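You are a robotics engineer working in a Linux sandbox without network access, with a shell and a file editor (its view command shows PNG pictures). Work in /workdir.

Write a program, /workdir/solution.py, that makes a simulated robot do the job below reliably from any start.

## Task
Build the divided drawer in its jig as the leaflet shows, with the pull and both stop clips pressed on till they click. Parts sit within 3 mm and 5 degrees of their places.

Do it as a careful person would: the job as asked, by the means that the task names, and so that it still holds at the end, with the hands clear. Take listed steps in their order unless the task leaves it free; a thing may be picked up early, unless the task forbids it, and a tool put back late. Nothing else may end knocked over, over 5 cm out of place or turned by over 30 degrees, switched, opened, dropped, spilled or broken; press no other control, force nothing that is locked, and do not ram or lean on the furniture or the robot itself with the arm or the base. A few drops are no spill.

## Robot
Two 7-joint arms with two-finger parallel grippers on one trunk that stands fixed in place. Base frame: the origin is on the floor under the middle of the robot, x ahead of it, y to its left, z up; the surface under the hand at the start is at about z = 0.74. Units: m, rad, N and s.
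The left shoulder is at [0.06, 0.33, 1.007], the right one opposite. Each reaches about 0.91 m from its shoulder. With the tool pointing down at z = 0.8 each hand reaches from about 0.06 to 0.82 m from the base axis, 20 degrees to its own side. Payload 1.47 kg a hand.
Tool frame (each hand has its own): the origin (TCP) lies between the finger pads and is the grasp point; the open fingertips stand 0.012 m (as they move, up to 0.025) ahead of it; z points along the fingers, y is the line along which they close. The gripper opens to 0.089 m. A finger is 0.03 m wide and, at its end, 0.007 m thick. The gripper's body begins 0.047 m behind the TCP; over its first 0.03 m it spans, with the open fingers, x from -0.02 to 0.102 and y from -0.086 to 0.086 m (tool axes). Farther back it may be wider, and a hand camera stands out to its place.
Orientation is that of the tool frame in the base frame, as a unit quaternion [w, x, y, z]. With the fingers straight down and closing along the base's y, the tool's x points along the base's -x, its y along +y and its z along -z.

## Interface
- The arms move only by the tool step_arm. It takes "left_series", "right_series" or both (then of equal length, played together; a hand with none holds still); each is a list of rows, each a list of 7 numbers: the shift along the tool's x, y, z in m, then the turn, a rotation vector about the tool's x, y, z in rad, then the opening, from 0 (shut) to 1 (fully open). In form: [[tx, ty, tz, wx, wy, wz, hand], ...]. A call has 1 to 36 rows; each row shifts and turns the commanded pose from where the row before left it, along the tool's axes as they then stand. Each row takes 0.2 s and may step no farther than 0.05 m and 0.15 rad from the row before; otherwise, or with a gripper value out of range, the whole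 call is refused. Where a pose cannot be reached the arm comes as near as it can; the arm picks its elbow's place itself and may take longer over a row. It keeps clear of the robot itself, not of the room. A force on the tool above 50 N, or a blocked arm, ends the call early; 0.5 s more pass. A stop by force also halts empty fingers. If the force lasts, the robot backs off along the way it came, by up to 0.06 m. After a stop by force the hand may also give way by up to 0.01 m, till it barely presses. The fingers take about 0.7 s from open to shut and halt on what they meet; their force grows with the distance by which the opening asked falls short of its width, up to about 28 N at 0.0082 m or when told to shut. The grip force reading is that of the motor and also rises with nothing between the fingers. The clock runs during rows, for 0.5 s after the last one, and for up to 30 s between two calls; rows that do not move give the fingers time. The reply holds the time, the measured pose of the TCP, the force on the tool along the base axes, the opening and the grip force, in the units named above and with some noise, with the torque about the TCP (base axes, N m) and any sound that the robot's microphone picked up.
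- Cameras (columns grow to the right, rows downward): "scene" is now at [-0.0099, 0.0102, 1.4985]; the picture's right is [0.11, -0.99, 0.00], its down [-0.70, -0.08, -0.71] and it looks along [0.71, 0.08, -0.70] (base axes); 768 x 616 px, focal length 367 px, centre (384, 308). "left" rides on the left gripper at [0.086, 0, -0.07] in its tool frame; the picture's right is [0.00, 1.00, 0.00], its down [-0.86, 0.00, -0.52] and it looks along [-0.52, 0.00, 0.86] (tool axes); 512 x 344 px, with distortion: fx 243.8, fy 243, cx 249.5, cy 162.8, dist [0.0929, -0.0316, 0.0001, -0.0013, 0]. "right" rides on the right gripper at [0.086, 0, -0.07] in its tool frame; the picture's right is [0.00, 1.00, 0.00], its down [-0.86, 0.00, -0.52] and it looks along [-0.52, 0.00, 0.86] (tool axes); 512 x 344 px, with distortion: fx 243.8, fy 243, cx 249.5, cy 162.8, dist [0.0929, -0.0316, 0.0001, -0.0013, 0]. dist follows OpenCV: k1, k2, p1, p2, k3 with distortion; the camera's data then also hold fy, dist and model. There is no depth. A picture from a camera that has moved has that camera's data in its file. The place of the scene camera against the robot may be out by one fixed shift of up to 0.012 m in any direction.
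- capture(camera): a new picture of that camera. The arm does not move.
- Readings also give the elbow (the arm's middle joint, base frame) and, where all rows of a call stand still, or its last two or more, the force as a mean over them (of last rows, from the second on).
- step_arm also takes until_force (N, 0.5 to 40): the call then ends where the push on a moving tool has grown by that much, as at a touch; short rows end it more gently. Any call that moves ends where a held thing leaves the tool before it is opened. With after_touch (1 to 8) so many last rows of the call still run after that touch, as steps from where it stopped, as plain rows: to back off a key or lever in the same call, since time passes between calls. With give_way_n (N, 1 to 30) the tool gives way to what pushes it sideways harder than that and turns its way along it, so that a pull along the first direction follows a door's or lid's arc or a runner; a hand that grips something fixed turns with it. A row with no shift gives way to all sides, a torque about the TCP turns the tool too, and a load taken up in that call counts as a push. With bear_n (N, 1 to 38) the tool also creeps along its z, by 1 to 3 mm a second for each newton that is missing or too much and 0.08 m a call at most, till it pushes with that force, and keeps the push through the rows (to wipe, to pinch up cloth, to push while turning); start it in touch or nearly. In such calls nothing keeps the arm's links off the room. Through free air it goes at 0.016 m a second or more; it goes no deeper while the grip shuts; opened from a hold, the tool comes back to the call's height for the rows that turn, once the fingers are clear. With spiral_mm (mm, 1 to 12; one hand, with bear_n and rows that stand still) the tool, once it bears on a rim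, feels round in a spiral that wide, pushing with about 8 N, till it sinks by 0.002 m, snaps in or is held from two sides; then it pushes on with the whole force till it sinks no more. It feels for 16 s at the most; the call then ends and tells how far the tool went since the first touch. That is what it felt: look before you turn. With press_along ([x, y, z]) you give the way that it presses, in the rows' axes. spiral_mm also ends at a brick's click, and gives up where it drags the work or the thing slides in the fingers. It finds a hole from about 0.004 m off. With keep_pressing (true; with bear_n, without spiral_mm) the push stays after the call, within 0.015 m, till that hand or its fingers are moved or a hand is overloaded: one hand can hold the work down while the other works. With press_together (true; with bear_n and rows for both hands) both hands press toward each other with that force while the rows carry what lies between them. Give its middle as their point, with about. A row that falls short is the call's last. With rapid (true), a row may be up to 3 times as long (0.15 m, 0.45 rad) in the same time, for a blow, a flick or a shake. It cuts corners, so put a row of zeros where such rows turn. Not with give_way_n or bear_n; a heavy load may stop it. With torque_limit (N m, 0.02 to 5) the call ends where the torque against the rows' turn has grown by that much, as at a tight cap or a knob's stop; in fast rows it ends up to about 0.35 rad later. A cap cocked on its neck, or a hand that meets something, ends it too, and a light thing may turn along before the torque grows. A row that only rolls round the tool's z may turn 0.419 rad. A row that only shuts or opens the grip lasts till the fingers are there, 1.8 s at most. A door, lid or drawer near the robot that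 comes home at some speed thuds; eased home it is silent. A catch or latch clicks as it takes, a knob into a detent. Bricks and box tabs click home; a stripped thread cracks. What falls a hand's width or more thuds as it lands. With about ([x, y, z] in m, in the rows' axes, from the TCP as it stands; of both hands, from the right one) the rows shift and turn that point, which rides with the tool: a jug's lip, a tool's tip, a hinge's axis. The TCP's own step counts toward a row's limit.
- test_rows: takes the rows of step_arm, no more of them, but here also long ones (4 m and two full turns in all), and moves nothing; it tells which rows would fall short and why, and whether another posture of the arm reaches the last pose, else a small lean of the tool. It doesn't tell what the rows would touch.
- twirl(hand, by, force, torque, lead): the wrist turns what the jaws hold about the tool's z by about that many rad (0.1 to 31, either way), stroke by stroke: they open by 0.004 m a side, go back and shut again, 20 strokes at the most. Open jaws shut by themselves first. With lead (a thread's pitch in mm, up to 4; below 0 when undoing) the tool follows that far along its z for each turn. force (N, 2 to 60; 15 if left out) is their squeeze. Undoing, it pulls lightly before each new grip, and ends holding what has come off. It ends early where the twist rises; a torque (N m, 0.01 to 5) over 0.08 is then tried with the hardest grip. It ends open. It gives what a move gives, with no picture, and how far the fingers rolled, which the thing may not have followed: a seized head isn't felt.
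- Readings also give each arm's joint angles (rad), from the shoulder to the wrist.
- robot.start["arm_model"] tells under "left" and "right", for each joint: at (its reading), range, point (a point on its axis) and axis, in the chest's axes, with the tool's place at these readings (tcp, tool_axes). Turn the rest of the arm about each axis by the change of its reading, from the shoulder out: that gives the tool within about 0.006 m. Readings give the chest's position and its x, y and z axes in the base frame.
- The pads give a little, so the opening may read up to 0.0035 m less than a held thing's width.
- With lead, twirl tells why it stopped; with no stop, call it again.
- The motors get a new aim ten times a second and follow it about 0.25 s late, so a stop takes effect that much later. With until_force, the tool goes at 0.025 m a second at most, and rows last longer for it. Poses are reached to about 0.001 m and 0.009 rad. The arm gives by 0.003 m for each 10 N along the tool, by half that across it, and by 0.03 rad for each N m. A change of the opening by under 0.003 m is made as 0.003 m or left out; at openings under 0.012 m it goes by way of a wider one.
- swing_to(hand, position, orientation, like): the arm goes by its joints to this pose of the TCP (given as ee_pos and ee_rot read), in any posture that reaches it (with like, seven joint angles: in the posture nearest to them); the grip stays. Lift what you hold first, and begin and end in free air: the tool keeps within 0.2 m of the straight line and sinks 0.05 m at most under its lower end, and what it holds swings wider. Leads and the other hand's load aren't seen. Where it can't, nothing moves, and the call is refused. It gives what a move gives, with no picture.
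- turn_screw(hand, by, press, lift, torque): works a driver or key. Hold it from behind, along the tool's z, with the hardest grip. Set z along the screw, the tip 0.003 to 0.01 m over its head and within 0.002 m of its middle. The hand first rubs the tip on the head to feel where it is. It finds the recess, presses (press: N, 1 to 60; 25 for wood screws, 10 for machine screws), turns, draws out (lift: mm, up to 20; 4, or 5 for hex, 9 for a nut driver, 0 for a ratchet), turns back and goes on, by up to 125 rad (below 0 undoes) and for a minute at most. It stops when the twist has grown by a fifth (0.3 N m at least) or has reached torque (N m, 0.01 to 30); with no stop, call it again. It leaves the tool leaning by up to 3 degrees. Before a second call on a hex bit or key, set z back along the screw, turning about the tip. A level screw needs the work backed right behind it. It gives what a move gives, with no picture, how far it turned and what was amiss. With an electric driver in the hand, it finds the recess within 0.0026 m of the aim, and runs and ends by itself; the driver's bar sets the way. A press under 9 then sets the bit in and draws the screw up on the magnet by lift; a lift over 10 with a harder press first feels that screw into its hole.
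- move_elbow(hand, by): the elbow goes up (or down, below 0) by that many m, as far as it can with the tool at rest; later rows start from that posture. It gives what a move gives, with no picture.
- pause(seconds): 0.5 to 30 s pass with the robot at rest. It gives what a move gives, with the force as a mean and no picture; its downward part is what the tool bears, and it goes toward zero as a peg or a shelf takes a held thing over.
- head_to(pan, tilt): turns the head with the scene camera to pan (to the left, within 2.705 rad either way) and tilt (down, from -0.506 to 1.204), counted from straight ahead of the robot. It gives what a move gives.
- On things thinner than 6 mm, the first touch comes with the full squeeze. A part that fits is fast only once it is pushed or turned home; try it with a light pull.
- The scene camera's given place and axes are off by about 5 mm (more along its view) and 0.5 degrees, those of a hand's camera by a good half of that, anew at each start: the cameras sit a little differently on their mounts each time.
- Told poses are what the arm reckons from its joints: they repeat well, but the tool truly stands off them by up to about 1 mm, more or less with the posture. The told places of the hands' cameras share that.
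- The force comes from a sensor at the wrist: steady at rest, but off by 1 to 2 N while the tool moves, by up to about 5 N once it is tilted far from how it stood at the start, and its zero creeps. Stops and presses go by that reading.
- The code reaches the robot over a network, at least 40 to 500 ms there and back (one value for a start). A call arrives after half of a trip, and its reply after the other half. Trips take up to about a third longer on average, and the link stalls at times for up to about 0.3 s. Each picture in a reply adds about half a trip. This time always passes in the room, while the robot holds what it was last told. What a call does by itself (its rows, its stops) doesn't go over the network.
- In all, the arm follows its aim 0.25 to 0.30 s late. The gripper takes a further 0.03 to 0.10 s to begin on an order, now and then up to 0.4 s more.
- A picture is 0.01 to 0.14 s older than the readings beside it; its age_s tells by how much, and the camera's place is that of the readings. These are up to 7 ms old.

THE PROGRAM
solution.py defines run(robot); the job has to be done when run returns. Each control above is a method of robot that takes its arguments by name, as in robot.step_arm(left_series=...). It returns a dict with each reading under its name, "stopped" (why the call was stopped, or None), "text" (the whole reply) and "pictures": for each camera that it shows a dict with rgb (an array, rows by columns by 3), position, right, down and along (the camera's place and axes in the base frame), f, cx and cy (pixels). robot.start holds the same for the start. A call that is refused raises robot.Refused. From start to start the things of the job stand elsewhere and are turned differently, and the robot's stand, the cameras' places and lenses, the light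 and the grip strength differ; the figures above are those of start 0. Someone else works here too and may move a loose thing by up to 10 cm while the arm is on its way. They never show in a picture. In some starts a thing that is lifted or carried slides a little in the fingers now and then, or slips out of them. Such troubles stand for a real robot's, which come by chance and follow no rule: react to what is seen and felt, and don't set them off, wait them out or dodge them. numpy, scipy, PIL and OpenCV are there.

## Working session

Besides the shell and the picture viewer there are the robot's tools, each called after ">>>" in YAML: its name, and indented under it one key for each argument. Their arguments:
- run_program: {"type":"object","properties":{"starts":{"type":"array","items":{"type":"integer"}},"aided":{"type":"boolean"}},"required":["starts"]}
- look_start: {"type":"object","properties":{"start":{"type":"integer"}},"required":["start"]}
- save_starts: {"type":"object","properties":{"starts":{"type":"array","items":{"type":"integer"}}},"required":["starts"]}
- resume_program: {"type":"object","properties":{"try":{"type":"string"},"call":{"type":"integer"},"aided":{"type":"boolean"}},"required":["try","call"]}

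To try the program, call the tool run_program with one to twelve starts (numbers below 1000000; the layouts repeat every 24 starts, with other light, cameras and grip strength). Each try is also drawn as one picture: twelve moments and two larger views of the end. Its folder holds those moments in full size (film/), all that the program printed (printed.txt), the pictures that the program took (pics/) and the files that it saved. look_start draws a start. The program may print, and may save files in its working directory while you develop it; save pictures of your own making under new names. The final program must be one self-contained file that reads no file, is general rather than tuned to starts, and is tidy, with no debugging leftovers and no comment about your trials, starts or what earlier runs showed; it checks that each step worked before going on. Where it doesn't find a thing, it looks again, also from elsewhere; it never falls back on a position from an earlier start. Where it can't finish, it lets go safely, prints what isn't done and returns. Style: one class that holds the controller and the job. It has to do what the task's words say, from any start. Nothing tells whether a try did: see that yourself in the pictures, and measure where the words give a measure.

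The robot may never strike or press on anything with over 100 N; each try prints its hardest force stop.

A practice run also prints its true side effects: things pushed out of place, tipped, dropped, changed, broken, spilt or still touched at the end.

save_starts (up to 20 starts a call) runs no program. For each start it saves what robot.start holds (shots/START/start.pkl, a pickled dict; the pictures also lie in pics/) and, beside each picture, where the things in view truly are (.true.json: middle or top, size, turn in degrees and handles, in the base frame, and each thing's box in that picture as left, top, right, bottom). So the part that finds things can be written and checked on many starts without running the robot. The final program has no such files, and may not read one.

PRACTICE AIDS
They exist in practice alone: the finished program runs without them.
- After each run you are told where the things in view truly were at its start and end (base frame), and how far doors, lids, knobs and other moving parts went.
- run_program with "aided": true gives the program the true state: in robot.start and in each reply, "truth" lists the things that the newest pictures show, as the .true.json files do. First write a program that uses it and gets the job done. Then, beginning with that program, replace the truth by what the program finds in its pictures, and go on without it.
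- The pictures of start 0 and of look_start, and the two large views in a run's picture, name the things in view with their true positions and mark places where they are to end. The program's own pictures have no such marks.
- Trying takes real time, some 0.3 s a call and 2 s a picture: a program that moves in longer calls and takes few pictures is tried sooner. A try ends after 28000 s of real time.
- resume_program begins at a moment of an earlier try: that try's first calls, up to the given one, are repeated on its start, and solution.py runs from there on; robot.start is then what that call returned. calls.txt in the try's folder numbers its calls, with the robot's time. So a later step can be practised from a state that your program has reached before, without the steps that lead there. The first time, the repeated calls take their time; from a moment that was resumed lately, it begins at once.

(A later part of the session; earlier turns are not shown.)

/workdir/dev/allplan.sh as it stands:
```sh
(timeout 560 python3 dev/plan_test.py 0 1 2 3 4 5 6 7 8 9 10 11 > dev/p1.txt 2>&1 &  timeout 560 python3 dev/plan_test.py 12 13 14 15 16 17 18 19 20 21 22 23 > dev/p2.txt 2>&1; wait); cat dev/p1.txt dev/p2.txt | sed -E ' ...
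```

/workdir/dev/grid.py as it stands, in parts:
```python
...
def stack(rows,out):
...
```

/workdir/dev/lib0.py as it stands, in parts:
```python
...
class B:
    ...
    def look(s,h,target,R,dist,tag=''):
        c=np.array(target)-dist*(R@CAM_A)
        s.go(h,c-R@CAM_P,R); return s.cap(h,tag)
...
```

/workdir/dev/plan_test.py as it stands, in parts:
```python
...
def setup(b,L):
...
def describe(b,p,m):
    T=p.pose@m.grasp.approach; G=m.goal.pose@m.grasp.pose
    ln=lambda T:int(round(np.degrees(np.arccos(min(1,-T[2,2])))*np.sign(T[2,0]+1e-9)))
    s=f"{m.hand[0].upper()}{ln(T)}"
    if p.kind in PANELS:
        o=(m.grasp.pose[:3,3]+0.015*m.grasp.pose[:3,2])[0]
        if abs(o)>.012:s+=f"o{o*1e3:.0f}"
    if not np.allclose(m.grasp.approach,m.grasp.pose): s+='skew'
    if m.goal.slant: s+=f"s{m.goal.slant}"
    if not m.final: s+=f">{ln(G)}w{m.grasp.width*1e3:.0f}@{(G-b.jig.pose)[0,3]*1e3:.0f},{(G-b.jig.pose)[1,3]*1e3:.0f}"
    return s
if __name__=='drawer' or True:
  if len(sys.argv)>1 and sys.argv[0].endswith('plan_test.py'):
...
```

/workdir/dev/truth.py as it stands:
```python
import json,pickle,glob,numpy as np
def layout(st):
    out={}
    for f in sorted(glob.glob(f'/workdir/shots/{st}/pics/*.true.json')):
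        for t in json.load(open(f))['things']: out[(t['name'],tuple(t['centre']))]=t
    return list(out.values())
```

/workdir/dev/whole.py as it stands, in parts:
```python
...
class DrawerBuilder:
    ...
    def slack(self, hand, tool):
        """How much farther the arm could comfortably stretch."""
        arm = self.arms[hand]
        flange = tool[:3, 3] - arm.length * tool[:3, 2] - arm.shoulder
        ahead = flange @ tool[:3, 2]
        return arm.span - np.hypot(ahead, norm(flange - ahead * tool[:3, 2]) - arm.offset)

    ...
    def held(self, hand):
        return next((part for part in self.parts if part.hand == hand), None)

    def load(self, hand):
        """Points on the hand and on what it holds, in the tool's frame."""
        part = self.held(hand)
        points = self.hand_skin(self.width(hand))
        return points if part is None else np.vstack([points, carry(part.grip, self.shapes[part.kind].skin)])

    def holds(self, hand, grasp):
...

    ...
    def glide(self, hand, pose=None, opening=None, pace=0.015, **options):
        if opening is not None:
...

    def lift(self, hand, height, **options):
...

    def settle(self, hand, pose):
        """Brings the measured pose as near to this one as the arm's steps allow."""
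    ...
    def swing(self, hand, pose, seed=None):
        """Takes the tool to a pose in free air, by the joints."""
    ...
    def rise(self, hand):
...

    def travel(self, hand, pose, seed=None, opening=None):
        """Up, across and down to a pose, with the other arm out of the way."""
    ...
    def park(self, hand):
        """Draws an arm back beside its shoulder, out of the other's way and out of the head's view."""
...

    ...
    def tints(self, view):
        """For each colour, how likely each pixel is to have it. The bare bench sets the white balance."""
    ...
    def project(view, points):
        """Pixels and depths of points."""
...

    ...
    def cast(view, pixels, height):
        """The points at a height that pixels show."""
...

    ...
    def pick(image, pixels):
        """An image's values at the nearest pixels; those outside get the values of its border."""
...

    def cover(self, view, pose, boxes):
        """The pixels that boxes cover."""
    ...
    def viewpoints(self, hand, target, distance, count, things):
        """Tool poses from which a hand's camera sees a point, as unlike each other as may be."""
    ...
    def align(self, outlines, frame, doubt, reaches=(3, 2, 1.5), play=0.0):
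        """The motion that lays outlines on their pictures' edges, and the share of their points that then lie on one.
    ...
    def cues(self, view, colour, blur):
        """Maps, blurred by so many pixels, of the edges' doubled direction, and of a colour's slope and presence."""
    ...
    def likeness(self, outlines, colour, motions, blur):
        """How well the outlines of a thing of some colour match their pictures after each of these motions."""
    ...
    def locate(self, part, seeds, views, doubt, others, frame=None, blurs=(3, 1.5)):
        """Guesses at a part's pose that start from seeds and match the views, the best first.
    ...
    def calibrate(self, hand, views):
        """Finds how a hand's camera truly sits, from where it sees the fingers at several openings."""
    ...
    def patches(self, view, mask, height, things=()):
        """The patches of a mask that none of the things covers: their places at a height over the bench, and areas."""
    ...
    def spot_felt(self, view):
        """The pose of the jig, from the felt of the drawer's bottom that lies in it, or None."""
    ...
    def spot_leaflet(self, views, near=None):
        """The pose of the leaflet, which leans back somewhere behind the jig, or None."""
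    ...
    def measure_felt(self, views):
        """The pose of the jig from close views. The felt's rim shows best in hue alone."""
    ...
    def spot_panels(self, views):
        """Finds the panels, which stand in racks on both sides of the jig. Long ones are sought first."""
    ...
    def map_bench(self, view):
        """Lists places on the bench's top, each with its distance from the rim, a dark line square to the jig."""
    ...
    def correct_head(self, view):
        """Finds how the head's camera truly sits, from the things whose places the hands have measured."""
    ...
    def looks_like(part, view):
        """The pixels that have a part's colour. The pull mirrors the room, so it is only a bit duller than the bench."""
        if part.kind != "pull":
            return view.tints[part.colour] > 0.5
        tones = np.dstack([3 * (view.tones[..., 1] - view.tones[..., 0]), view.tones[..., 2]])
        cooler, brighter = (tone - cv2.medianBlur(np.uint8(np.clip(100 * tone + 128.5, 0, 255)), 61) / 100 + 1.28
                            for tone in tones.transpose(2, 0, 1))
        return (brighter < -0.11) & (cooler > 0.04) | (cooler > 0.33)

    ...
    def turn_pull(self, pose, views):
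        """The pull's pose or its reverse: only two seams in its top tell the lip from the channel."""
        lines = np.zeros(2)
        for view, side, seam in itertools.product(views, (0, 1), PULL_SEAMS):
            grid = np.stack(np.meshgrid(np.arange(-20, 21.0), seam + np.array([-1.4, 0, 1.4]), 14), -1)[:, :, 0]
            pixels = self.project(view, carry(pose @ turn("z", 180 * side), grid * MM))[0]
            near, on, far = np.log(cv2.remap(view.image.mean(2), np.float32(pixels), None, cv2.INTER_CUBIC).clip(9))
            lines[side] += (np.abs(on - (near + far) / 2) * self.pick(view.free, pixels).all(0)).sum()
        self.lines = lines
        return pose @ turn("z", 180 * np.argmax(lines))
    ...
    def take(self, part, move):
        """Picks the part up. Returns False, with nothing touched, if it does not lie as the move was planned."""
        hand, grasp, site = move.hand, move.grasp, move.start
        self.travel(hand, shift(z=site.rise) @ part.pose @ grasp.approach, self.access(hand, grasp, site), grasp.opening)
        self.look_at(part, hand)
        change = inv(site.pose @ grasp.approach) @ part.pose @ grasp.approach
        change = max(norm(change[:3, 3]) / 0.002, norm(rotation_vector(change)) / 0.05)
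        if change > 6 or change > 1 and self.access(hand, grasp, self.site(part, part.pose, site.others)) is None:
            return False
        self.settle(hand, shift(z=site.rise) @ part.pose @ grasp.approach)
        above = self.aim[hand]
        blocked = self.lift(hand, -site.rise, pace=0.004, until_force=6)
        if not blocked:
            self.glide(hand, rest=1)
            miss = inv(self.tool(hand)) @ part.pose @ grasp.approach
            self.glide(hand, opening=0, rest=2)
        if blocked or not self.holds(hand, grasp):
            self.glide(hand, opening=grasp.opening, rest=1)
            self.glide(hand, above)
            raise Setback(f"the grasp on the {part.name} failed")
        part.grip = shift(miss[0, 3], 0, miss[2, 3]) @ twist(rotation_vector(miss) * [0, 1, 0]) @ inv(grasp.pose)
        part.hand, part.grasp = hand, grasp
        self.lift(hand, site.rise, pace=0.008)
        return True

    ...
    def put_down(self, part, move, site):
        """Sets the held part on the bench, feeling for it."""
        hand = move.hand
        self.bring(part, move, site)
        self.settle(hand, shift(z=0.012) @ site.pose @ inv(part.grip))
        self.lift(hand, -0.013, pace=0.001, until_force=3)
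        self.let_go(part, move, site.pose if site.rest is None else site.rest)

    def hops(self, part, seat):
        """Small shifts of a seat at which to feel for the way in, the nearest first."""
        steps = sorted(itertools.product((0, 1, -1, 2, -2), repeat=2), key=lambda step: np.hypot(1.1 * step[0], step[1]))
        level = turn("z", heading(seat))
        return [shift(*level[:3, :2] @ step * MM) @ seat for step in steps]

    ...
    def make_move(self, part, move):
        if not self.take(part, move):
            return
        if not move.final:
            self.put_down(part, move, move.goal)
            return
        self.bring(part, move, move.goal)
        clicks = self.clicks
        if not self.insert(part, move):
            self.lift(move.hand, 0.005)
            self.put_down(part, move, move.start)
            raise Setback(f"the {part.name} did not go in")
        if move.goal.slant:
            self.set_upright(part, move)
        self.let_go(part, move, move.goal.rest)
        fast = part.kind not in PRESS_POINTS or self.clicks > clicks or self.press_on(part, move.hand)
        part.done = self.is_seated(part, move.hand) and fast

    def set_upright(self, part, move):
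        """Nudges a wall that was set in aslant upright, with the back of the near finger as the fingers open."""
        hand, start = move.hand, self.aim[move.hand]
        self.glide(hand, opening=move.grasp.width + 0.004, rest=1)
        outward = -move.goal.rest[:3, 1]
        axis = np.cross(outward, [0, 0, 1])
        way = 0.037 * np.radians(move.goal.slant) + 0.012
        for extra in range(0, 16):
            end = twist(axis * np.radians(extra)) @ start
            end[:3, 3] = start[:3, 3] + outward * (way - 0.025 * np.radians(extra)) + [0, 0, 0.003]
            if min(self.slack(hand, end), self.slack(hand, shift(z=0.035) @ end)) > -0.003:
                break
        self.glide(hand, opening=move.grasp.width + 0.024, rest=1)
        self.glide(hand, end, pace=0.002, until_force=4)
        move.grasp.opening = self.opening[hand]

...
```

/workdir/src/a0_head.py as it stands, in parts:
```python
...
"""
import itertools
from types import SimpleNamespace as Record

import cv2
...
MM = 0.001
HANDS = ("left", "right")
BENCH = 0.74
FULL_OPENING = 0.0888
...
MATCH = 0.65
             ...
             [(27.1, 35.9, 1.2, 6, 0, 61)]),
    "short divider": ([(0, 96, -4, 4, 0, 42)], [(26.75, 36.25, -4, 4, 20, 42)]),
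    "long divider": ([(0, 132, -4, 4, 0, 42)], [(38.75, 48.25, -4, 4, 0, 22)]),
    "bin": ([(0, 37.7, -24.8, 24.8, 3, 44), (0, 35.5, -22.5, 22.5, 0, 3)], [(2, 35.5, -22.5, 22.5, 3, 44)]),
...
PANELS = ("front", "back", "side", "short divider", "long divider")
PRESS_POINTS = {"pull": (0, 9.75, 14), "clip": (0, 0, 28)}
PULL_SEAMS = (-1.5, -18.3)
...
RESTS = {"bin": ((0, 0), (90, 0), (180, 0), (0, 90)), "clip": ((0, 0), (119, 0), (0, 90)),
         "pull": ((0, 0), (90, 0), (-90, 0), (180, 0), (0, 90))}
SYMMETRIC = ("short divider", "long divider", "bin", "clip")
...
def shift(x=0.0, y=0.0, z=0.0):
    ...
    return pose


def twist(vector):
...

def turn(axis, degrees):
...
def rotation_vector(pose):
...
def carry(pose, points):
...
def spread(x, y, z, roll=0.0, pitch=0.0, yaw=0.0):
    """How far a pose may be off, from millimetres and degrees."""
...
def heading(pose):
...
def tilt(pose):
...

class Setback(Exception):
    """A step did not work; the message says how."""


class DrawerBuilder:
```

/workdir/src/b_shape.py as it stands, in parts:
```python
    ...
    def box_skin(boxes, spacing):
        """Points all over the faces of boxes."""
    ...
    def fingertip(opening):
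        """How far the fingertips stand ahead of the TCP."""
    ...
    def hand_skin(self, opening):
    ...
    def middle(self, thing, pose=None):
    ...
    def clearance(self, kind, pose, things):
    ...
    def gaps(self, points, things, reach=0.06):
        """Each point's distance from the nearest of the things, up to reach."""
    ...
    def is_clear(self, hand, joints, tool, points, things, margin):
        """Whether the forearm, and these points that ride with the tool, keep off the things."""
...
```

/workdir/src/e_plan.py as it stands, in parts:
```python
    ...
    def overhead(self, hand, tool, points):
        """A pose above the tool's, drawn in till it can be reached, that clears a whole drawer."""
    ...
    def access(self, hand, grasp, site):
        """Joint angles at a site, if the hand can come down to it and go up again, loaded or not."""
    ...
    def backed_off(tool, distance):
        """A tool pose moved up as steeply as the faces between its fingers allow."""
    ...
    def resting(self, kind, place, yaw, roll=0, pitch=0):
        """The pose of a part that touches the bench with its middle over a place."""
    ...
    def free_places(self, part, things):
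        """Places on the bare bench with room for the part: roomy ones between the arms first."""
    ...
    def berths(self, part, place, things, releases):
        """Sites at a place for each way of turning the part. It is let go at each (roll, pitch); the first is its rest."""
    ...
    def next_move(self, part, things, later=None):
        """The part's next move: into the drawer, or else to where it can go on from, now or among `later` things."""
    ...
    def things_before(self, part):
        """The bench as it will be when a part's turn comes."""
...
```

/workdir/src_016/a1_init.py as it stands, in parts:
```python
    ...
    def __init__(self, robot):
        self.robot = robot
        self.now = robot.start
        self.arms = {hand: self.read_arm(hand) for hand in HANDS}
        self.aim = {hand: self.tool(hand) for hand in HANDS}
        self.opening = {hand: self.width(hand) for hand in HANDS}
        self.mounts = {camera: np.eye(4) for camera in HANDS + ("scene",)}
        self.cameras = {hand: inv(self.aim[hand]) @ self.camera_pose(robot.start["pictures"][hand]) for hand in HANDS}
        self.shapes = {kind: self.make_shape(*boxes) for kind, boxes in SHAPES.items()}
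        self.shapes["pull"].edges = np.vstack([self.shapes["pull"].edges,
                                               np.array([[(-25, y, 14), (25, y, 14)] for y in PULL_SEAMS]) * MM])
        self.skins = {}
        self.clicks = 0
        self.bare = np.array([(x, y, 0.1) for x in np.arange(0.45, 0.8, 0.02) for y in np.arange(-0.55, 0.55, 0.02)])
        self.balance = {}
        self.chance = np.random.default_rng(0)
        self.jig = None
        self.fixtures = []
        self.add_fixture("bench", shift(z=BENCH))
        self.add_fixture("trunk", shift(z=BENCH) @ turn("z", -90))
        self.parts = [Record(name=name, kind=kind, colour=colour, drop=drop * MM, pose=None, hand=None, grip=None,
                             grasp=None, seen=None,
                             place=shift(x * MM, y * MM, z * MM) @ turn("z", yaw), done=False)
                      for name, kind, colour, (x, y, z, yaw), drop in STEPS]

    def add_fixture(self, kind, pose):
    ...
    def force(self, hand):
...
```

```bash
cd /workdir; cat > dev/ed.py <<'E'
def edit(p,*pairs):
    p='/workdir/'+p; s=open(p).read()
    for a,b in pairs:
        assert a in s,(p,a); s=s.replace(a,b)
    open(p,'w').write(s)
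def between(p,a,b,new):
    p='/workdir/'+p; s=open(p).read(); i=s.index(a); j=s.index(b,i) if b else len(s); open(p,'w').write(s[:i]+new+s[j:])
E
cat > src/i_find.py <<'E'

    # ------------------------------------------------------------------ finding parts

    def glance(self):
        """A picture of the whole bench, with both arms out of the way."""
        for hand in HANDS:
            self.park(hand)
        view = self.see("scene")
        view.things = [Record(kind=thing.kind, pose=thing.pose, itself=thing) for thing in self.things()]
        return view

    def inspect(self, target, distance, count, hands=HANDS):
        """Pictures of a point from several sides, taken by the hand that has most choice."""
        things = self.things() + [Record(kind="bench", pose=shift(z=BENCH + 0.05))]
        spots = {hand: self.viewpoints(hand, target, distance, count, things) for hand in hands}
        hand = max(hands, key=lambda hand: len(spots[hand]) - norm(self.arms[hand].shoulder - target))
        views = []
        for spot in spots[hand]:
            with suppress(Setback):
                self.travel(hand, spot.tool, spot.joints, FULL_OPENING)
                views.append(self.see(hand))
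        return views

    def is_on_bench(self, place):
        return norm(self.bare[self.bare[:, 2] > 0.012, :2] - place[:2], axis=1).min() < 0.009

    @staticmethod
    def looks_like(part, view):
        """The pixels that have a part's colour. The pull mirrors the room, so it is only a bit duller than the bench."""
        if part.kind != "pull":
            return view.tints[part.colour] > 0.5
        tones = np.dstack([3 * (view.tones[..., 1] - view.tones[..., 0]), view.tones[..., 2]])
        cooler, brighter = (tone - cv2.medianBlur(np.uint8(np.clip(100 * tone + 128.5, 0, 255)), 61) / 100 + 1.28
                            for tone in tones.transpose(2, 0, 1))
        return (brighter < -0.11) & (cooler > 0.04) | (cooler > 0.33)

    def leads(self, part, views, heights=(0,)):
        """Places over the bench at which the views show something like a loose part, the likeliest first."""
        shape, found = self.shapes[part.kind], []
        alike = [thing for thing in self.things()
                 if part.kind == "pull" or thing.kind == "leaflet" or getattr(thing, "colour", None) == part.colour]
        usual = 0.4 * (np.prod(shape.size) / shape.size).sum()
        for view in views:
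            for patch, height in itertools.product(self.patches(view, self.looks_like(part, view), shape.middle[2], alike), heights):
                place = self.cast(view, self.project(view, patch.place[None])[0], patch.place[2] + height)[0]
                if self.is_on_bench(place):
                    found.append(Record(view=view, place=place, fit=min(patch.area / usual, usual / patch.area)))
        for lead in found:
            near = [(other.view, other.fit / (1 + (norm(other.place - lead.place) / 0.02) ** 2)) for other in found]
            lead.merit = lead.fit - lead.place[2] + BENCH + sum(
                max([0] + [fit for seen_in, fit in near if seen_in is view]) for view in views)
        chosen = []
        for lead in sorted(found, key=lambda lead: -lead.merit):
            if lead.merit > 0.3 and all(norm(lead.place - other) > 0.03 for other in chosen):
                chosen.append(lead.place)
        return chosen

    def unexplained(self, view, colour):
        """A view without the edges of the known things, and without the colour of those that have the same."""
        things, edges = self.things(), np.zeros(view.free.shape, np.uint8)
        tint = view.tints[colour].copy()
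        for thing in (thing for thing in things if thing.kind not in ("bench", "trunk")):
            for pixel in self.project(view, self.outline(view, thing, things, 2).points)[0]:
                cv2.circle(edges, np.round(pixel).astype(int).tolist(), 2, 1, -1)
            if thing.kind == "leaflet" or getattr(thing, "colour", None) == colour:
                tint[cv2.dilate(self.cover(view, thing.pose, self.shapes[thing.kind].cells), np.ones((3, 3))) > 0] = 0
        self.cues(view, colour, 3)
        return Record(**{**vars(view), "tints": {colour: tint}, "maps": {"edges": view.maps["edges"] * (1 - edges[..., None])}})

    def lowered(self, kind, pose, things):
        """The pose at which a part that comes down from above first touches something."""
        pose = shift(z=BENCH + 0.09 - carry(pose, self.shapes[kind].skin)[:, 2].min()) @ pose
        for _ in range(12):
            pose = shift(z=-self.clearance(kind, pose, things)) @ pose
        return pose

    def oddness(self, guess, things):
        """How unlikely it is that a part lies so: in mid air, or sunk into other things."""
        points = carry(guess.pose, self.box_skin(self.shapes[guess.kind].cells, 0.005))
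        return (30 * max(self.gaps(points, things).min() - 0.003, 0)
                + 2 * np.mean(self.gaps(points + [0, 0, 0.003], things, MM) == 0))

    def tumbled(self, part, place):
        """Poses in which a part may have come to rest near a place. A falling panel keeps its heading, more or less."""
        shape, things, poses = self.shapes[part.kind], self.things(), []
        for _ in range(300):
            x, y, yaw, pitch, roll = self.chance.normal(size=5)
            if part.kind in PANELS:
                roll = 90 * self.chance.integers(-2, 2) + 30 * roll * self.chance.integers(2)
                spin = turn("z", heading(part.seen) + 15 * yaw) @ turn("y", 8 * pitch * self.chance.integers(2)) @ turn("x", roll)
                pose = shift(*place + 0.03 * np.array([x, y, 0])) @ spin @ shift(*-shape.middle)
                poses.append(self.lowered(part.kind, pose, things))
            else:
                spin = twist(Rotation.random(random_state=self.chance).as_rotvec())
                poses.append(shift(*place) @ spin @ shift(*-shape.middle))
        return poses

    def identify(self, part, place, views):
        """The best guess at the pose of a part near a place: as it stood, as it belongs, flat on the bench, or anyhow."""
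        things, shape = self.things(), self.shapes[part.kind]
        if part.kind not in PANELS:
            leads = self.leads(part, views, (0, 0.02, 0.04, 0.06))
            place = next((lead for lead in leads if norm(lead - place) < (0.02 if part.kind == "pull" else 0.1)), place)
        known = [pose for pose in (part.stood, self.jig.pose @ part.place) if pose is not None]
        flat = [self.resting(part.kind, place, yaw, *rest) for rest in RESTS.get(part.kind, ()) for yaw in range(0, 360, 20)]
        guesses = [self.locate(part, seeds, views, spread(8, 8, 0, 0, 0, 10), things, blurs=(6, 3, 1.5))[0]
                   for seeds in (known, flat) if seeds]
        for guess in guesses:
            guess.score += 0.15 - self.oddness(guess, things)
        fresh = [self.unexplained(view, part.colour) for view in views]
        free = self.locate(part, self.tumbled(part, place), fresh, spread(15, 15, 15, 20, 20, 20), things, blurs=(8, 5, 3, 1.5))
        flips = [shift(*shape.middle) @ turn(axis, 180) @ shift(*-shape.middle) for axis in ("x" if part.kind in PANELS else "xyz")]
        seeds = [guess.pose @ flip for guess in guesses + free[:2] for flip in [np.eye(4)] + flips]
        for guess in self.locate(part, seeds, views, spread(3, 3, 3, 4, 4, 4), things):
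            guess.score -= self.oddness(guess, things)
            guesses.append(guess)
        return max(guesses, key=lambda guess: guess.score)

    def turn_pull(self, pose, views):
        """The pull's pose or its reverse: only two seams in its top tell the lip from the channel."""
        lines = np.zeros(2)
        for view, side, seam in itertools.product(views, (0, 1), PULL_SEAMS):
            grid = np.stack(np.meshgrid(np.arange(-20, 21.0), seam + np.array([-1.4, 0, 1.4]), 14), -1)[:, :, 0]
            pixels = self.project(view, carry(pose @ turn("z", 180 * side), grid * MM))[0]
            near, on, far = np.log(cv2.remap(view.image.mean(2), np.float32(pixels), None, cv2.INTER_CUBIC).clip(9))
            lines[side] += (np.abs(on - (near + far) / 2) * self.pick(view.free, pixels).all(0)).sum()
        return pose @ turn("z", 180 * np.argmax(lines))

    def places_to_look(self, part, views):
        """Where to look for a part: at what has its colour, where it was last seen, and then all over the bench."""
        last = self.middle(part, part.seen) * [1, 1, 0] + [0, 0, BENCH + 0.02]
        if part.kind in PANELS:
            yield from (last + step for step in np.array([(0, 0, 0), (0, 0.08, 0), (0, -0.08, 0), (0.1, 0, 0), (-0.1, 0, 0)]))
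            return
        yield from self.leads(part, views)[:2]
        yield last
        sweep = [self.jig.pose[:3, 3] + [x, y, 0] for x in (-0.1, 0.15) for y in np.arange(-0.6, 0.61, 0.2)]
        for target in sorted(sweep, key=lambda target: norm(target - last)):
            yield from self.leads(part, self.inspect(target, 0.3, 2), (0, 0.03, 0.06))[:1]

    def find(self, part, views):
        """Searches for a part till close pictures show how it lies."""
        tried = []
        for place in self.places_to_look(part, views):
            if all(norm(place - other) > 0.03 for other in tried):
                tried.append(place)
                close = self.inspect(place, 0.28 if part.kind in PANELS else 0.2, 3)
                guess = self.identify(part, place, close) if len(close) > 1 else None
                if guess and guess.score > MATCH + 0.15:
                    part.pose = self.turn_pull(guess.pose, close) if part.kind == "pull" and tilt(guess.pose) < 45 else guess.pose
                    return
        raise Setback(f"the {part.name} is nowhere to be seen")

    def forget(self, part):
        part.seen, part.stood, part.pose, part.done = part.pose, part.pose, None, False

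    def review(self):
        """Looks over the bench. Parts that are no longer where they were, or were lost from the hand, are sought."""
        before, self.overview = self.overview, self.glance()
        for thing in self.overview.things:
            if thing.itself in self.parts and any(other.pose is thing.pose for other in before.things):
                outline = self.outline(self.overview, thing, before.things + self.overview.things, 2)
                now, then = (self.likeness([Record(**{**vars(outline), "view": view, "missing": 0})], thing.itself.colour,
                                           np.eye(4)[None], 1.5)[0] for view in (self.overview, before))
                if len(outline.points) > 12 and then > 0.4 and now < 0.6 * then:
                    self.forget(thing.itself)
        for part in self.parts:
            if part.pose is None:
                self.find(part, [self.overview])

    def look_at(self, part, views):
        """Corrects the pose of a part that is about to be taken. It counts as lost if the newest view does not show it."""
        things = self.things(but=part)
        if len(views) == 1:
            upright = tilt(part.pose) < 0.01
            doubt = spread(4, 4, 0, 0, 0, 3) if upright else spread(4, 4, 0.5, 0.5, 0.5, 3)
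            part.pose = self.locate(part, [part.pose], views, doubt, things, blurs=(5, 3, 1.5))[0].pose
        outlines = [self.outline(view, part, things, 2) for view in views]
        frame = shift(*self.middle(part))
        part.pose = self.align(outlines, frame, spread(1, 1, 0, 0, 0, 1), (2, 1.5))[0] @ part.pose
        if self.likeness([self.outline(views[-1], part, things, 2)], part.colour, np.eye(4)[None], 2)[0] < MATCH - 0.15:
            self.forget(part)
            raise Setback(f"the {part.name} is not where it was")

    def held_pose(self, part):
        """How a part seems to sit in the fingers, given that it can only slide down and, if it shows well, swivel."""
        view = self.see(part.hand)
        pose = view.tool @ part.grip
        frame = shift(*view.tool[:3, 3]) @ turn("z", heading(view.tool @ turn("z", 90)) - 90)
        doubt = spread(0, 0, 7, 0, 0 if part.kind in ("side", "short divider", "long divider") else 3, 0)
        return inv(view.tool) @ self.locate(part, [pose], [view], doubt, (), frame, (6, 3, 1.5))[0].pose

    def look_at_held(self, part):
        """Takes account of a slide in the fingers since the last look."""
        seems = self.held_pose(part)
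        slide = seems @ inv(part.seems)
        if norm(slide[:3, 3]) > (0.005 if part.kind == "long divider" else 0.0018) or norm(rotation_vector(slide)) > 0.025:
            part.grip, part.seems = slide @ part.grip, seems

    def misplacement(self, part, pose):
        """How far a pose is from the part's place, as a share of what is allowed."""
        places = [self.jig.pose @ part.place @ turn("z", flip) for flip in ((0, 180) if part.kind in SYMMETRIC else (0,))]
        return min(max(norm(self.middle(part, pose) - self.middle(part, place)) / 0.003,
                       np.degrees(norm(rotation_vector(pose @ inv(place)))) / 5) for place in places)

    def is_seated(self, part, views):
        """Whether the views show a part in its place."""
        doubt = spread(2, 2, 2, 2, 2, 2) if len(views) > 1 else spread(2, 2, 0, 0, 0, 1)
        guess = self.locate(part, [self.jig.pose @ part.place], views, doubt, self.things(but=part))[0]
        return guess.score > MATCH - 0.15 and self.misplacement(part, guess.pose) < 1.3
E
cat > src/m_job.py <<'E'

    # ------------------------------------------------------------------ handling parts

    def take(self, part, move):
        """Picks the part up. Returns False, with nothing touched, if it does not lie as the move was planned."""
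        hand, grasp, site = move.hand, move.grasp, move.start
        joints = self.access(hand, grasp, site)
        top = self.overhead(hand, self.backed_off(part.pose @ grasp.approach, site.rise), self.hand_skin(grasp.opening))
        roomy = self.is_clear(hand, joints, top, self.hand_skin(FULL_OPENING), self.things(), 0.008)
        self.travel(hand, top, joints, FULL_OPENING if roomy else grasp.opening)
        views = [self.see(hand)]
        self.look_at(part, views)
        change = inv(site.pose @ grasp.approach) @ part.pose @ grasp.approach
        change = max(norm(change[:3, 3]) / 0.002, norm(rotation_vector(change)) / 0.05)
        if change > 8 or change > 1 and self.access(hand, grasp, self.site(part, part.pose, site.others)) is None:
            return False
        self.glide(hand, opening=grasp.opening)
        self.glide(hand, self.backed_off(part.pose @ grasp.approach, site.rise), rest=1)
        self.look_at(part, views + [self.see(hand)])
        self.close_on(part, hand, grasp, part.pose, self.backed_off(part.pose @ grasp.approach, site.rise))
        part.stood = part.pose
        part.seems = self.held_pose(part) if move.final else None
        self.lift(hand, site.rise, pace=0.008)
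        return True

    def close_on(self, part, hand, grasp, pose, start):
        """Feels its way in from a start to a grasp on a part at a pose, and shuts the fingers."""
        self.settle(hand, start)
        start, way = self.aim[hand], (pose @ grasp.approach - start)[:3, 3]
        blocked = self.glide(hand, shift(*way) @ start, pace=0.004, until_force=6)
        if not blocked:
            self.glide(hand, rest=1)
            miss = inv(self.tool(hand)) @ pose @ grasp.approach
            self.glide(hand, opening=0, rest=2)
        if blocked or not self.holds(hand, grasp):
            self.glide(hand, opening=grasp.opening, rest=1)
            self.glide(hand, start)
            if part.hand is None:
                self.forget(part)
            raise Setback(f"the grasp on the {part.name} failed")
        part.grip = shift(miss[0, 3], 0, miss[2, 3]) @ twist(rotation_vector(miss) * [0, 1, 0]) @ inv(grasp.pose)
        part.hand, part.grasp = hand, grasp

    def pass_over(self, part, move):
        """The other hand takes over a panel in the air."""
        giver, taker, grasp = move.hand, move.then.hand, move.then.grasp
        self.rise(giver)
        self.swing(giver, move.meeting @ inv(part.grip))
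        self.glide(taker, opening=0.07)
        self.swing(taker, move.meeting @ grasp.pose @ shift(z=-0.08))
        self.glide(taker, rest=1)
        views = [self.see(hand) for hand in HANDS]
        guess = self.locate(part, [self.tool(giver) @ part.grip], views, spread(6, 1, 6, 1, 8, 1), (), self.tool(giver), (8, 4, 2))[0]
        part.grip = inv(self.tool(giver)) @ guess.pose
        self.glide(taker, opening=grasp.opening + 0.008)
        self.close_on(part, taker, grasp, guess.pose, guess.pose @ grasp.pose @ shift(z=-0.045))
        self.glide(giver, opening=move.grasp.opening, rest=2)
        self.glide(giver, self.aim[giver] @ shift(z=-0.08))

    def bring(self, part, site):
        """Carries the held part to above a site."""
        above = shift(z=site.rise + 0.015) @ site.pose @ inv(part.grip)
        self.travel(part.hand, self.overhead(part.hand, above, self.load(part.hand)), self.access(part.hand, part.grasp, site))

    def let_go(self, part, rest):
        hand = part.hand
        self.glide(hand, opening=part.grasp.opening, rest=2)
        part.hand, part.pose = None, rest
        self.glide(hand, self.backed_off(self.aim[hand], 0.035), pace=0.01, rest=1)

    def put_down(self, part, site):
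        """Sets the held part on the bench, feeling for it."""
        self.bring(part, site)
        self.settle(part.hand, shift(z=0.025) @ site.pose @ inv(part.grip))
        self.lift(part.hand, -0.027, pace=0.0015, until_force=3)
        self.let_go(part, site.pose if site.rest is None else site.rest)

    def put_aside(self, part):
        """Sets a held part down at a free place: upright if it can, else as it was taken up."""
        things, hand = self.things(), part.hand
        self.rise(hand)
        rests = [(0, 0)] + [(side * roll, side * pitch) for roll, pitch in RESTS.get(part.kind, [(90, 0)]) for side in (1, -1)]
        sites = (site for rest in rests for place in self.free_places(part, things)
                 if (self.resting(part.kind, place, 0, *rest) @ part.grasp.pose)[2, 2] < -0.35
                 for site in self.berths(part, place, things, [rest]) if self.access(hand, part.grasp, site) is not None)
        self.put_down(part, next(sites, None) or self.site(part, part.stood, things))

    def hops(self, seat):
        """Small shifts of a seat at which to feel for the way in, the nearest first."""
        steps = sorted(itertools.product((0, 1, -1, 2, -2, 3, -3), repeat=2), key=lambda step: np.hypot(1.1 * step[0], step[1]))
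        return [shift(*turn("z", heading(seat))[:3, :2] @ step * MM) @ seat for step in steps[:29]]

    def insert(self, part, seat):
        """Feels the held part into its seat and pushes it home. Returns how far it still seems to stand proud."""
        hand = part.hand
        self.glide(hand, shift(z=part.drop + 0.02) @ seat @ inv(part.grip), rest=1)
        for count, hop in enumerate(self.hops(seat)):
            if count % 4 == 0:
                self.look_at_held(part)
            tool = hop @ inv(part.grip)
            self.settle(hand, shift(z=part.drop + (0.008 if part.kind == "long divider" else 0.004)) @ tool)
            above = self.aim[hand]
            proud = self.push_home(part, hand, tool)
            if proud < (0.012 if part.drop > 0.03 else 0.0025):
                return proud
            self.glide(hand, above, pace=0.008)
        raise Setback(f"the {part.name} did not go in")

    def push_home(self, part, hand, tool):
        def proud():
            return (self.tool(hand) - tool)[2, 3]
        if not self.lift(hand, part.drop - proud() - 0.009, pace=0.001, until_force=3) or proud() < part.drop - 0.003:
            self.lift(hand, -proud() - 0.006, pace=0.001 if part.kind in PRESS_POINTS else 0.003, until_force=8)
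        return proud()

    def press_on(self, part, hand, force):
        """Presses on a part with shut fingertips, up to a force or a click. Returns whether it is home."""
        top = np.array(PRESS_POINTS.get(part.kind, (0, 0, self.shapes[part.kind].size[2] / MM))) * MM
        for extra in range(0, 30, 5):
            tool = self.aim[hand] @ turn("y", extra)
            tip = [-0.0156 * np.clip(tool[2, 0] / 0.08, -1, 1), 0, self.fingertip(0)]
            tool[:3, 3] = carry(part.pose, top[None])[0] - tool[:3, :3] @ tip
            if min(self.slack(hand, tool), self.slack(hand, shift(z=0.014) @ tool)) > -0.002:
                break
        clicks = self.clicks
        self.glide(hand, shift(z=0.014) @ tool, opening=0, rest=2)
        self.settle(hand, shift(z=0.014) @ tool)
        above, unloaded = self.aim[hand], self.force(hand)
        self.lift(hand, -0.014, pace=0.002, until_force=4)
        for _ in range(12):
            if self.clicks > clicks or (self.force(hand) - unloaded)[2] > force or self.lift(hand, -0.003, pace=0.001):
                break
        home = self.clicks > clicks if part.kind in PRESS_POINTS else (self.tool(hand) - tool)[2, 3] < 0.002
        self.glide(hand, above, pace=0.004)
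        return home

    def set_upright(self, part, seat):
        """Nudges a wall that was set in aslant upright, with the back of the near finger as the fingers open."""
        hand, start = part.hand, self.aim[part.hand]
        self.glide(hand, opening=part.grasp.width + 0.004, rest=1)
        outward = -seat.rest[:3, 1]
        axis = np.cross(outward, [0, 0, 1])
        way = 0.037 * np.radians(seat.slant) + 0.012
        for extra in range(0, 16):
            end = twist(axis * np.radians(extra)) @ start
            end[:3, 3] = start[:3, 3] + outward * (way - 0.025 * np.radians(extra)) + [0, 0, 0.003]
            if min(self.slack(hand, end), self.slack(hand, shift(z=0.035) @ end)) > -0.003:
                break
        part.grasp.opening = part.grasp.width + 0.024
        self.glide(hand, opening=part.grasp.opening, rest=1)
        self.glide(hand, end, pace=0.002, until_force=4)

    def seat(self, part, seat):
        """Puts the held part into the drawer, presses it home and sees that it sits there."""
        hand, clicks = part.hand, self.clicks
        self.bring(part, seat)
        home = self.insert(part, seat.pose) < 0.0025
        if seat.slant:
            self.set_upright(part, seat)
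        self.let_go(part, seat.rest)
        if part.kind in PRESS_POINTS:
            home = self.clicks > clicks or self.press_on(part, hand, 39)
        elif not home:
            home = self.press_on(part, hand, 8)
        self.rise(hand)
        self.glide(hand, opening=0.06, rest=2)
        part.done = home and self.is_seated(part, [self.see(hand)])
        if not part.done:
            self.forget(part)
            raise Setback(f"the {part.name} does not sit right")

    def make_move(self, part, move):
        if not self.take(part, move):
            return
        if move.final:
            self.seat(part, move.goal)
        elif move.then:
            self.pass_over(part, move)
            self.put_down(part, move.then.goal)
        else:
            self.put_down(part, move.goal)
E
cat > src/n_job.py <<'E'

    # ------------------------------------------------------------------ the job

    def survey(self):
        """Finds the jig, the leaflet, the bench's rim and all parts, and how the three cameras truly sit."""
        for pan, down in ((-0.1, 0.85), (0.15, 0.95), (-0.4, 0.75), (0.4, 0.75)):
            self.now = self.robot.head_to(pan=pan, tilt=down)
            self.overview = self.glance()
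            pose = self.spot_felt(self.overview)
            if pose is not None:
                break
        else:
            raise Setback("the jig is nowhere to be seen")
        self.jig, *inside = (self.add_fixture(kind, pose) for kind in ("jig", "bottom", "felt"))
        leaflet = self.add_fixture("leaflet", self.spot_leaflet([self.overview]))
        self.map_bench(self.overview)
        felts, racks = [], {}
        for hand, side in zip(HANDS, (1, -1)):
            views = self.inspect(self.middle(inside[1]), 0.25, 2, [hand])
            for opening in (0.05, 0.02):
                self.glide(hand, opening=opening, rest=2)
                views.append(self.see(hand))
            self.calibrate(hand, views)
            felts += views[:-2]
            racks[side] = self.inspect(carry(pose, np.array([[0, 0.3 * side, 0.06]]))[0], 0.24, 3, [hand])
        pose = self.measure_felt(felts)
        for thing in [self.jig] + inside:
            thing.pose = pose
        self.spot_panels(racks)
        self.correct_head(self.overview)
        self.map_bench(self.overview)
        leaflet.pose = self.spot_leaflet([self.overview], leaflet.pose)
        for part in self.parts:
            if part.pose is None:
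                part.seen = pose
                self.find(part, [self.overview] + ([] if part.kind == "pull" else felts + racks[1] + racks[-1]))
        for first, second in itertools.combinations(self.parts, 2):
            if (first.kind, first.colour) == (second.kind, second.colour) and (
                    (first.pose - second.pose)[:3, 3] @ (pose @ (first.place - second.place))[:3, 3] < 0):
                first.pose, second.pose = second.pose, first.pose
        self.overview.things = [Record(kind=thing.kind, pose=thing.pose) for thing in self.things()]

    def move_ahead(self):
        """A loose part that the growing drawer would put out of reach, and a move that shifts it beforehand."""
        for part in self.parts:
            if part.kind not in PANELS and not part.done and part.planned is not part.pose:
                part.planned, later = part.pose, self.things_before(part)
                move = not self.next_move(part, later) and self.next_move(part, self.things(), later)
                if move:
                    return part, move
        return None

    def advance(self):
        """Makes the next move, after a look over the bench."""
        for part in self.parts:
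            if part.hand:
                self.put_aside(part)
        self.review()
        part = next(part for part in self.parts if not part.done)
        if part.kind not in PRESS_POINTS and self.misplacement(part, part.pose) < 0.8:
            part.done = True
            return
        part, move = part.kind in PANELS and self.move_ahead() or (part, self.next_move(part, self.things()))
        if not move:
            self.forget(part)
            raise Setback(f"no hand gets at the {part.name}")
        self.make_move(part, move)

    def check_drawer(self):
        """Looks at the finished drawer from all sides. What does not sit right is to be done again."""
        views = [view for hand in HANDS for view in self.inspect(self.jig.pose[:3, 3] + [0, 0, 0.06], 0.22, 2, [hand])]
        for part in self.parts:
            if views and not self.is_seated(part, views):
                self.forget(part)

    def build(self):
        """Does the whole job, and returns the last trouble if it has to give up."""
        self.survey()
        troubles = {}
        for _ in range(70):
            try:
                self.advance()
                if all(part.done for part in self.parts):
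                    self.check_drawer()
            except (Setback, self.robot.Refused) as setback:
                troubles[str(setback)] = troubles.get(str(setback), 0) + 1
                if troubles[str(setback)] > 4:
                    raise Setback(setback) from setback
            if all(part.done for part in self.parts):
                return
        raise Setback("it took too many moves")

    def stand_clear(self):
        """Sets down what the hands still hold, and draws them back."""
        for hand in HANDS:
            with suppress(Setback, self.robot.Refused):
                if self.held(hand):
                    self.put_aside(self.held(hand))
            with suppress(Setback, self.robot.Refused):
                if self.held(hand):
                    self.lift(hand, -0.3, pace=0.004, until_force=3)
                    self.let_go(self.held(hand), None)
                self.park(hand)


def run(robot):
    builder = DrawerBuilder(robot)
    try:
        builder.build()
    except (Setback, robot.Refused) as trouble:
        missing = ", ".join(part.name for part in builder.parts if not part.done)
        print(f"Not finished, because {trouble}. Not fitted: {missing}.")
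    else:
        print("The drawer is built.")
    builder.stand_clear()
E
cd dev; python3 - <<'E'
from ed import *
edit('src/a0_head.py',('import itertools\n','import itertools\nfrom contextlib import suppress\n'),('from types import SimpleNamespace as Record\n',''),
('class Setback','''class Record:
    """A few named values."""

    def __init__(self, **values):
        vars(self).update(values)


class Setback'''))
edit('src/a1_init.py',('grasp=None, seen=None,\n','grasp=None, seen=None, stood=None, seems=None, planned=None,\n'),("        self.jig = None\n","        self.jig = self.overview = None\n"))
edit('src/n_job.py',('"""Does the whole job, and returns the last trouble if it has to give up."""','"""Does the whole job. It gives up where the same trouble keeps coming back."""'))
between('dev/plan_test.py',"if __name__=='drawer'",None,'''def simulate(b):
    out=[]
    for k in range(40):
        p=next((p for p in b.parts if not p.done),None)
        if p is None: break
        q,m=p.kind in PANELS and b.move_ahead() or (p,b.next_move(p,b.things()))
        if not m: out.append('NONE:'+q.name); q.done=True; q.pose=b.jig.pose@q.place; continue
        out.append(('EARLY:'+q.name+':' if q is not p else '')+describe(b,q,m)); q.pose=(m.then or m).goal.rest; q.done=m.final
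    return out
if len(sys.argv)>1 and sys.argv[0].endswith('plan_test.py'):
    for st in map(int,sys.argv[1:]):
        b=DrawerBuilder(Record(start=pickle.load(open(f'/workdir/shots/{st}/start.pkl','rb')))); setup(b,layout(st)); t0=time.time()
        o=simulate(b); print(st,b.jig.pose[:2,3].round(2),'%.0fs'%(time.time()-t0),len(o),' '.join(x for x in o if 'NONE' in x or 'EARLY' in x),flush=True)
''')
edit('dev/plan_test.py',("    T=p.pose@m.grasp.approach;","    if m.then: return 'PASS %s lean%d off%d>%d'%(m.hand,tilt(p.pose@m.grasp.pose@turn('x',180)),m.grasp.pose[0,3]*1e3,m.then.grasp.pose[0,3]*1e3)\n    T=p.pose@m.grasp.approach;"))
E
python3 plan_test.py 0 1 2 3 4 5 6 7 8 9 10 11 > o1.txt 2>&1 & python3 plan_test.py 12 13 14 15 16 17 18 19 20 21 22 23 > o2.txt 2>&1; wait; cat o1.txt o2.txt
```

```text
0 [0.61 0.08] 11s 17 
1 [ 0.41 -0.02] 14s 17 
2 [ 0.66 -0.02] 11s 17 
3 [0.46 0.03] 19s 15 NONE:left clip
4 [0.61 0.03] 26s 18 
5 [ 0.66 -0.02] 9s 17 
6 [ 0.51 -0.02] 12s 17 
7 [0.46 0.03] 25s 17 
8 [0.71 0.08] 11s 16 NONE:left clip
9 [ 0.71 -0.07] 17s 18 EARLY:left clip:R-19>-19w24@-200,70
10 [ 0.46 -0.07] 7s 16 
11 [ 0.71 -0.07] 15s 16 NONE:left clip
12 [ 0.66 -0.02] 10s 17 
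13 [0.71 0.03] 14s 18 EARLY:left clip:L-34>60w24@-223,63
14 [0.46 0.03] 14s 18 
15 [0.71 0.08] 14s 19 
16 [0.66 0.08] 11s 17 
17 [ 0.66 -0.12] 23s 16 NONE:left clip
18 [ 0.66 -0.12] 23s 20 EARLY:right clip:R1>1w24@-200,120
19 [ 0.71 -0.02] 12s 18 
20 [0.56 0.03] 11s 17 
21 [ 0.66 -0.02] 15s 16 NONE:left clip
22 [0.46 0.03] 8s 16 
23 [ 0.61 -0.07] 10s 17 
```

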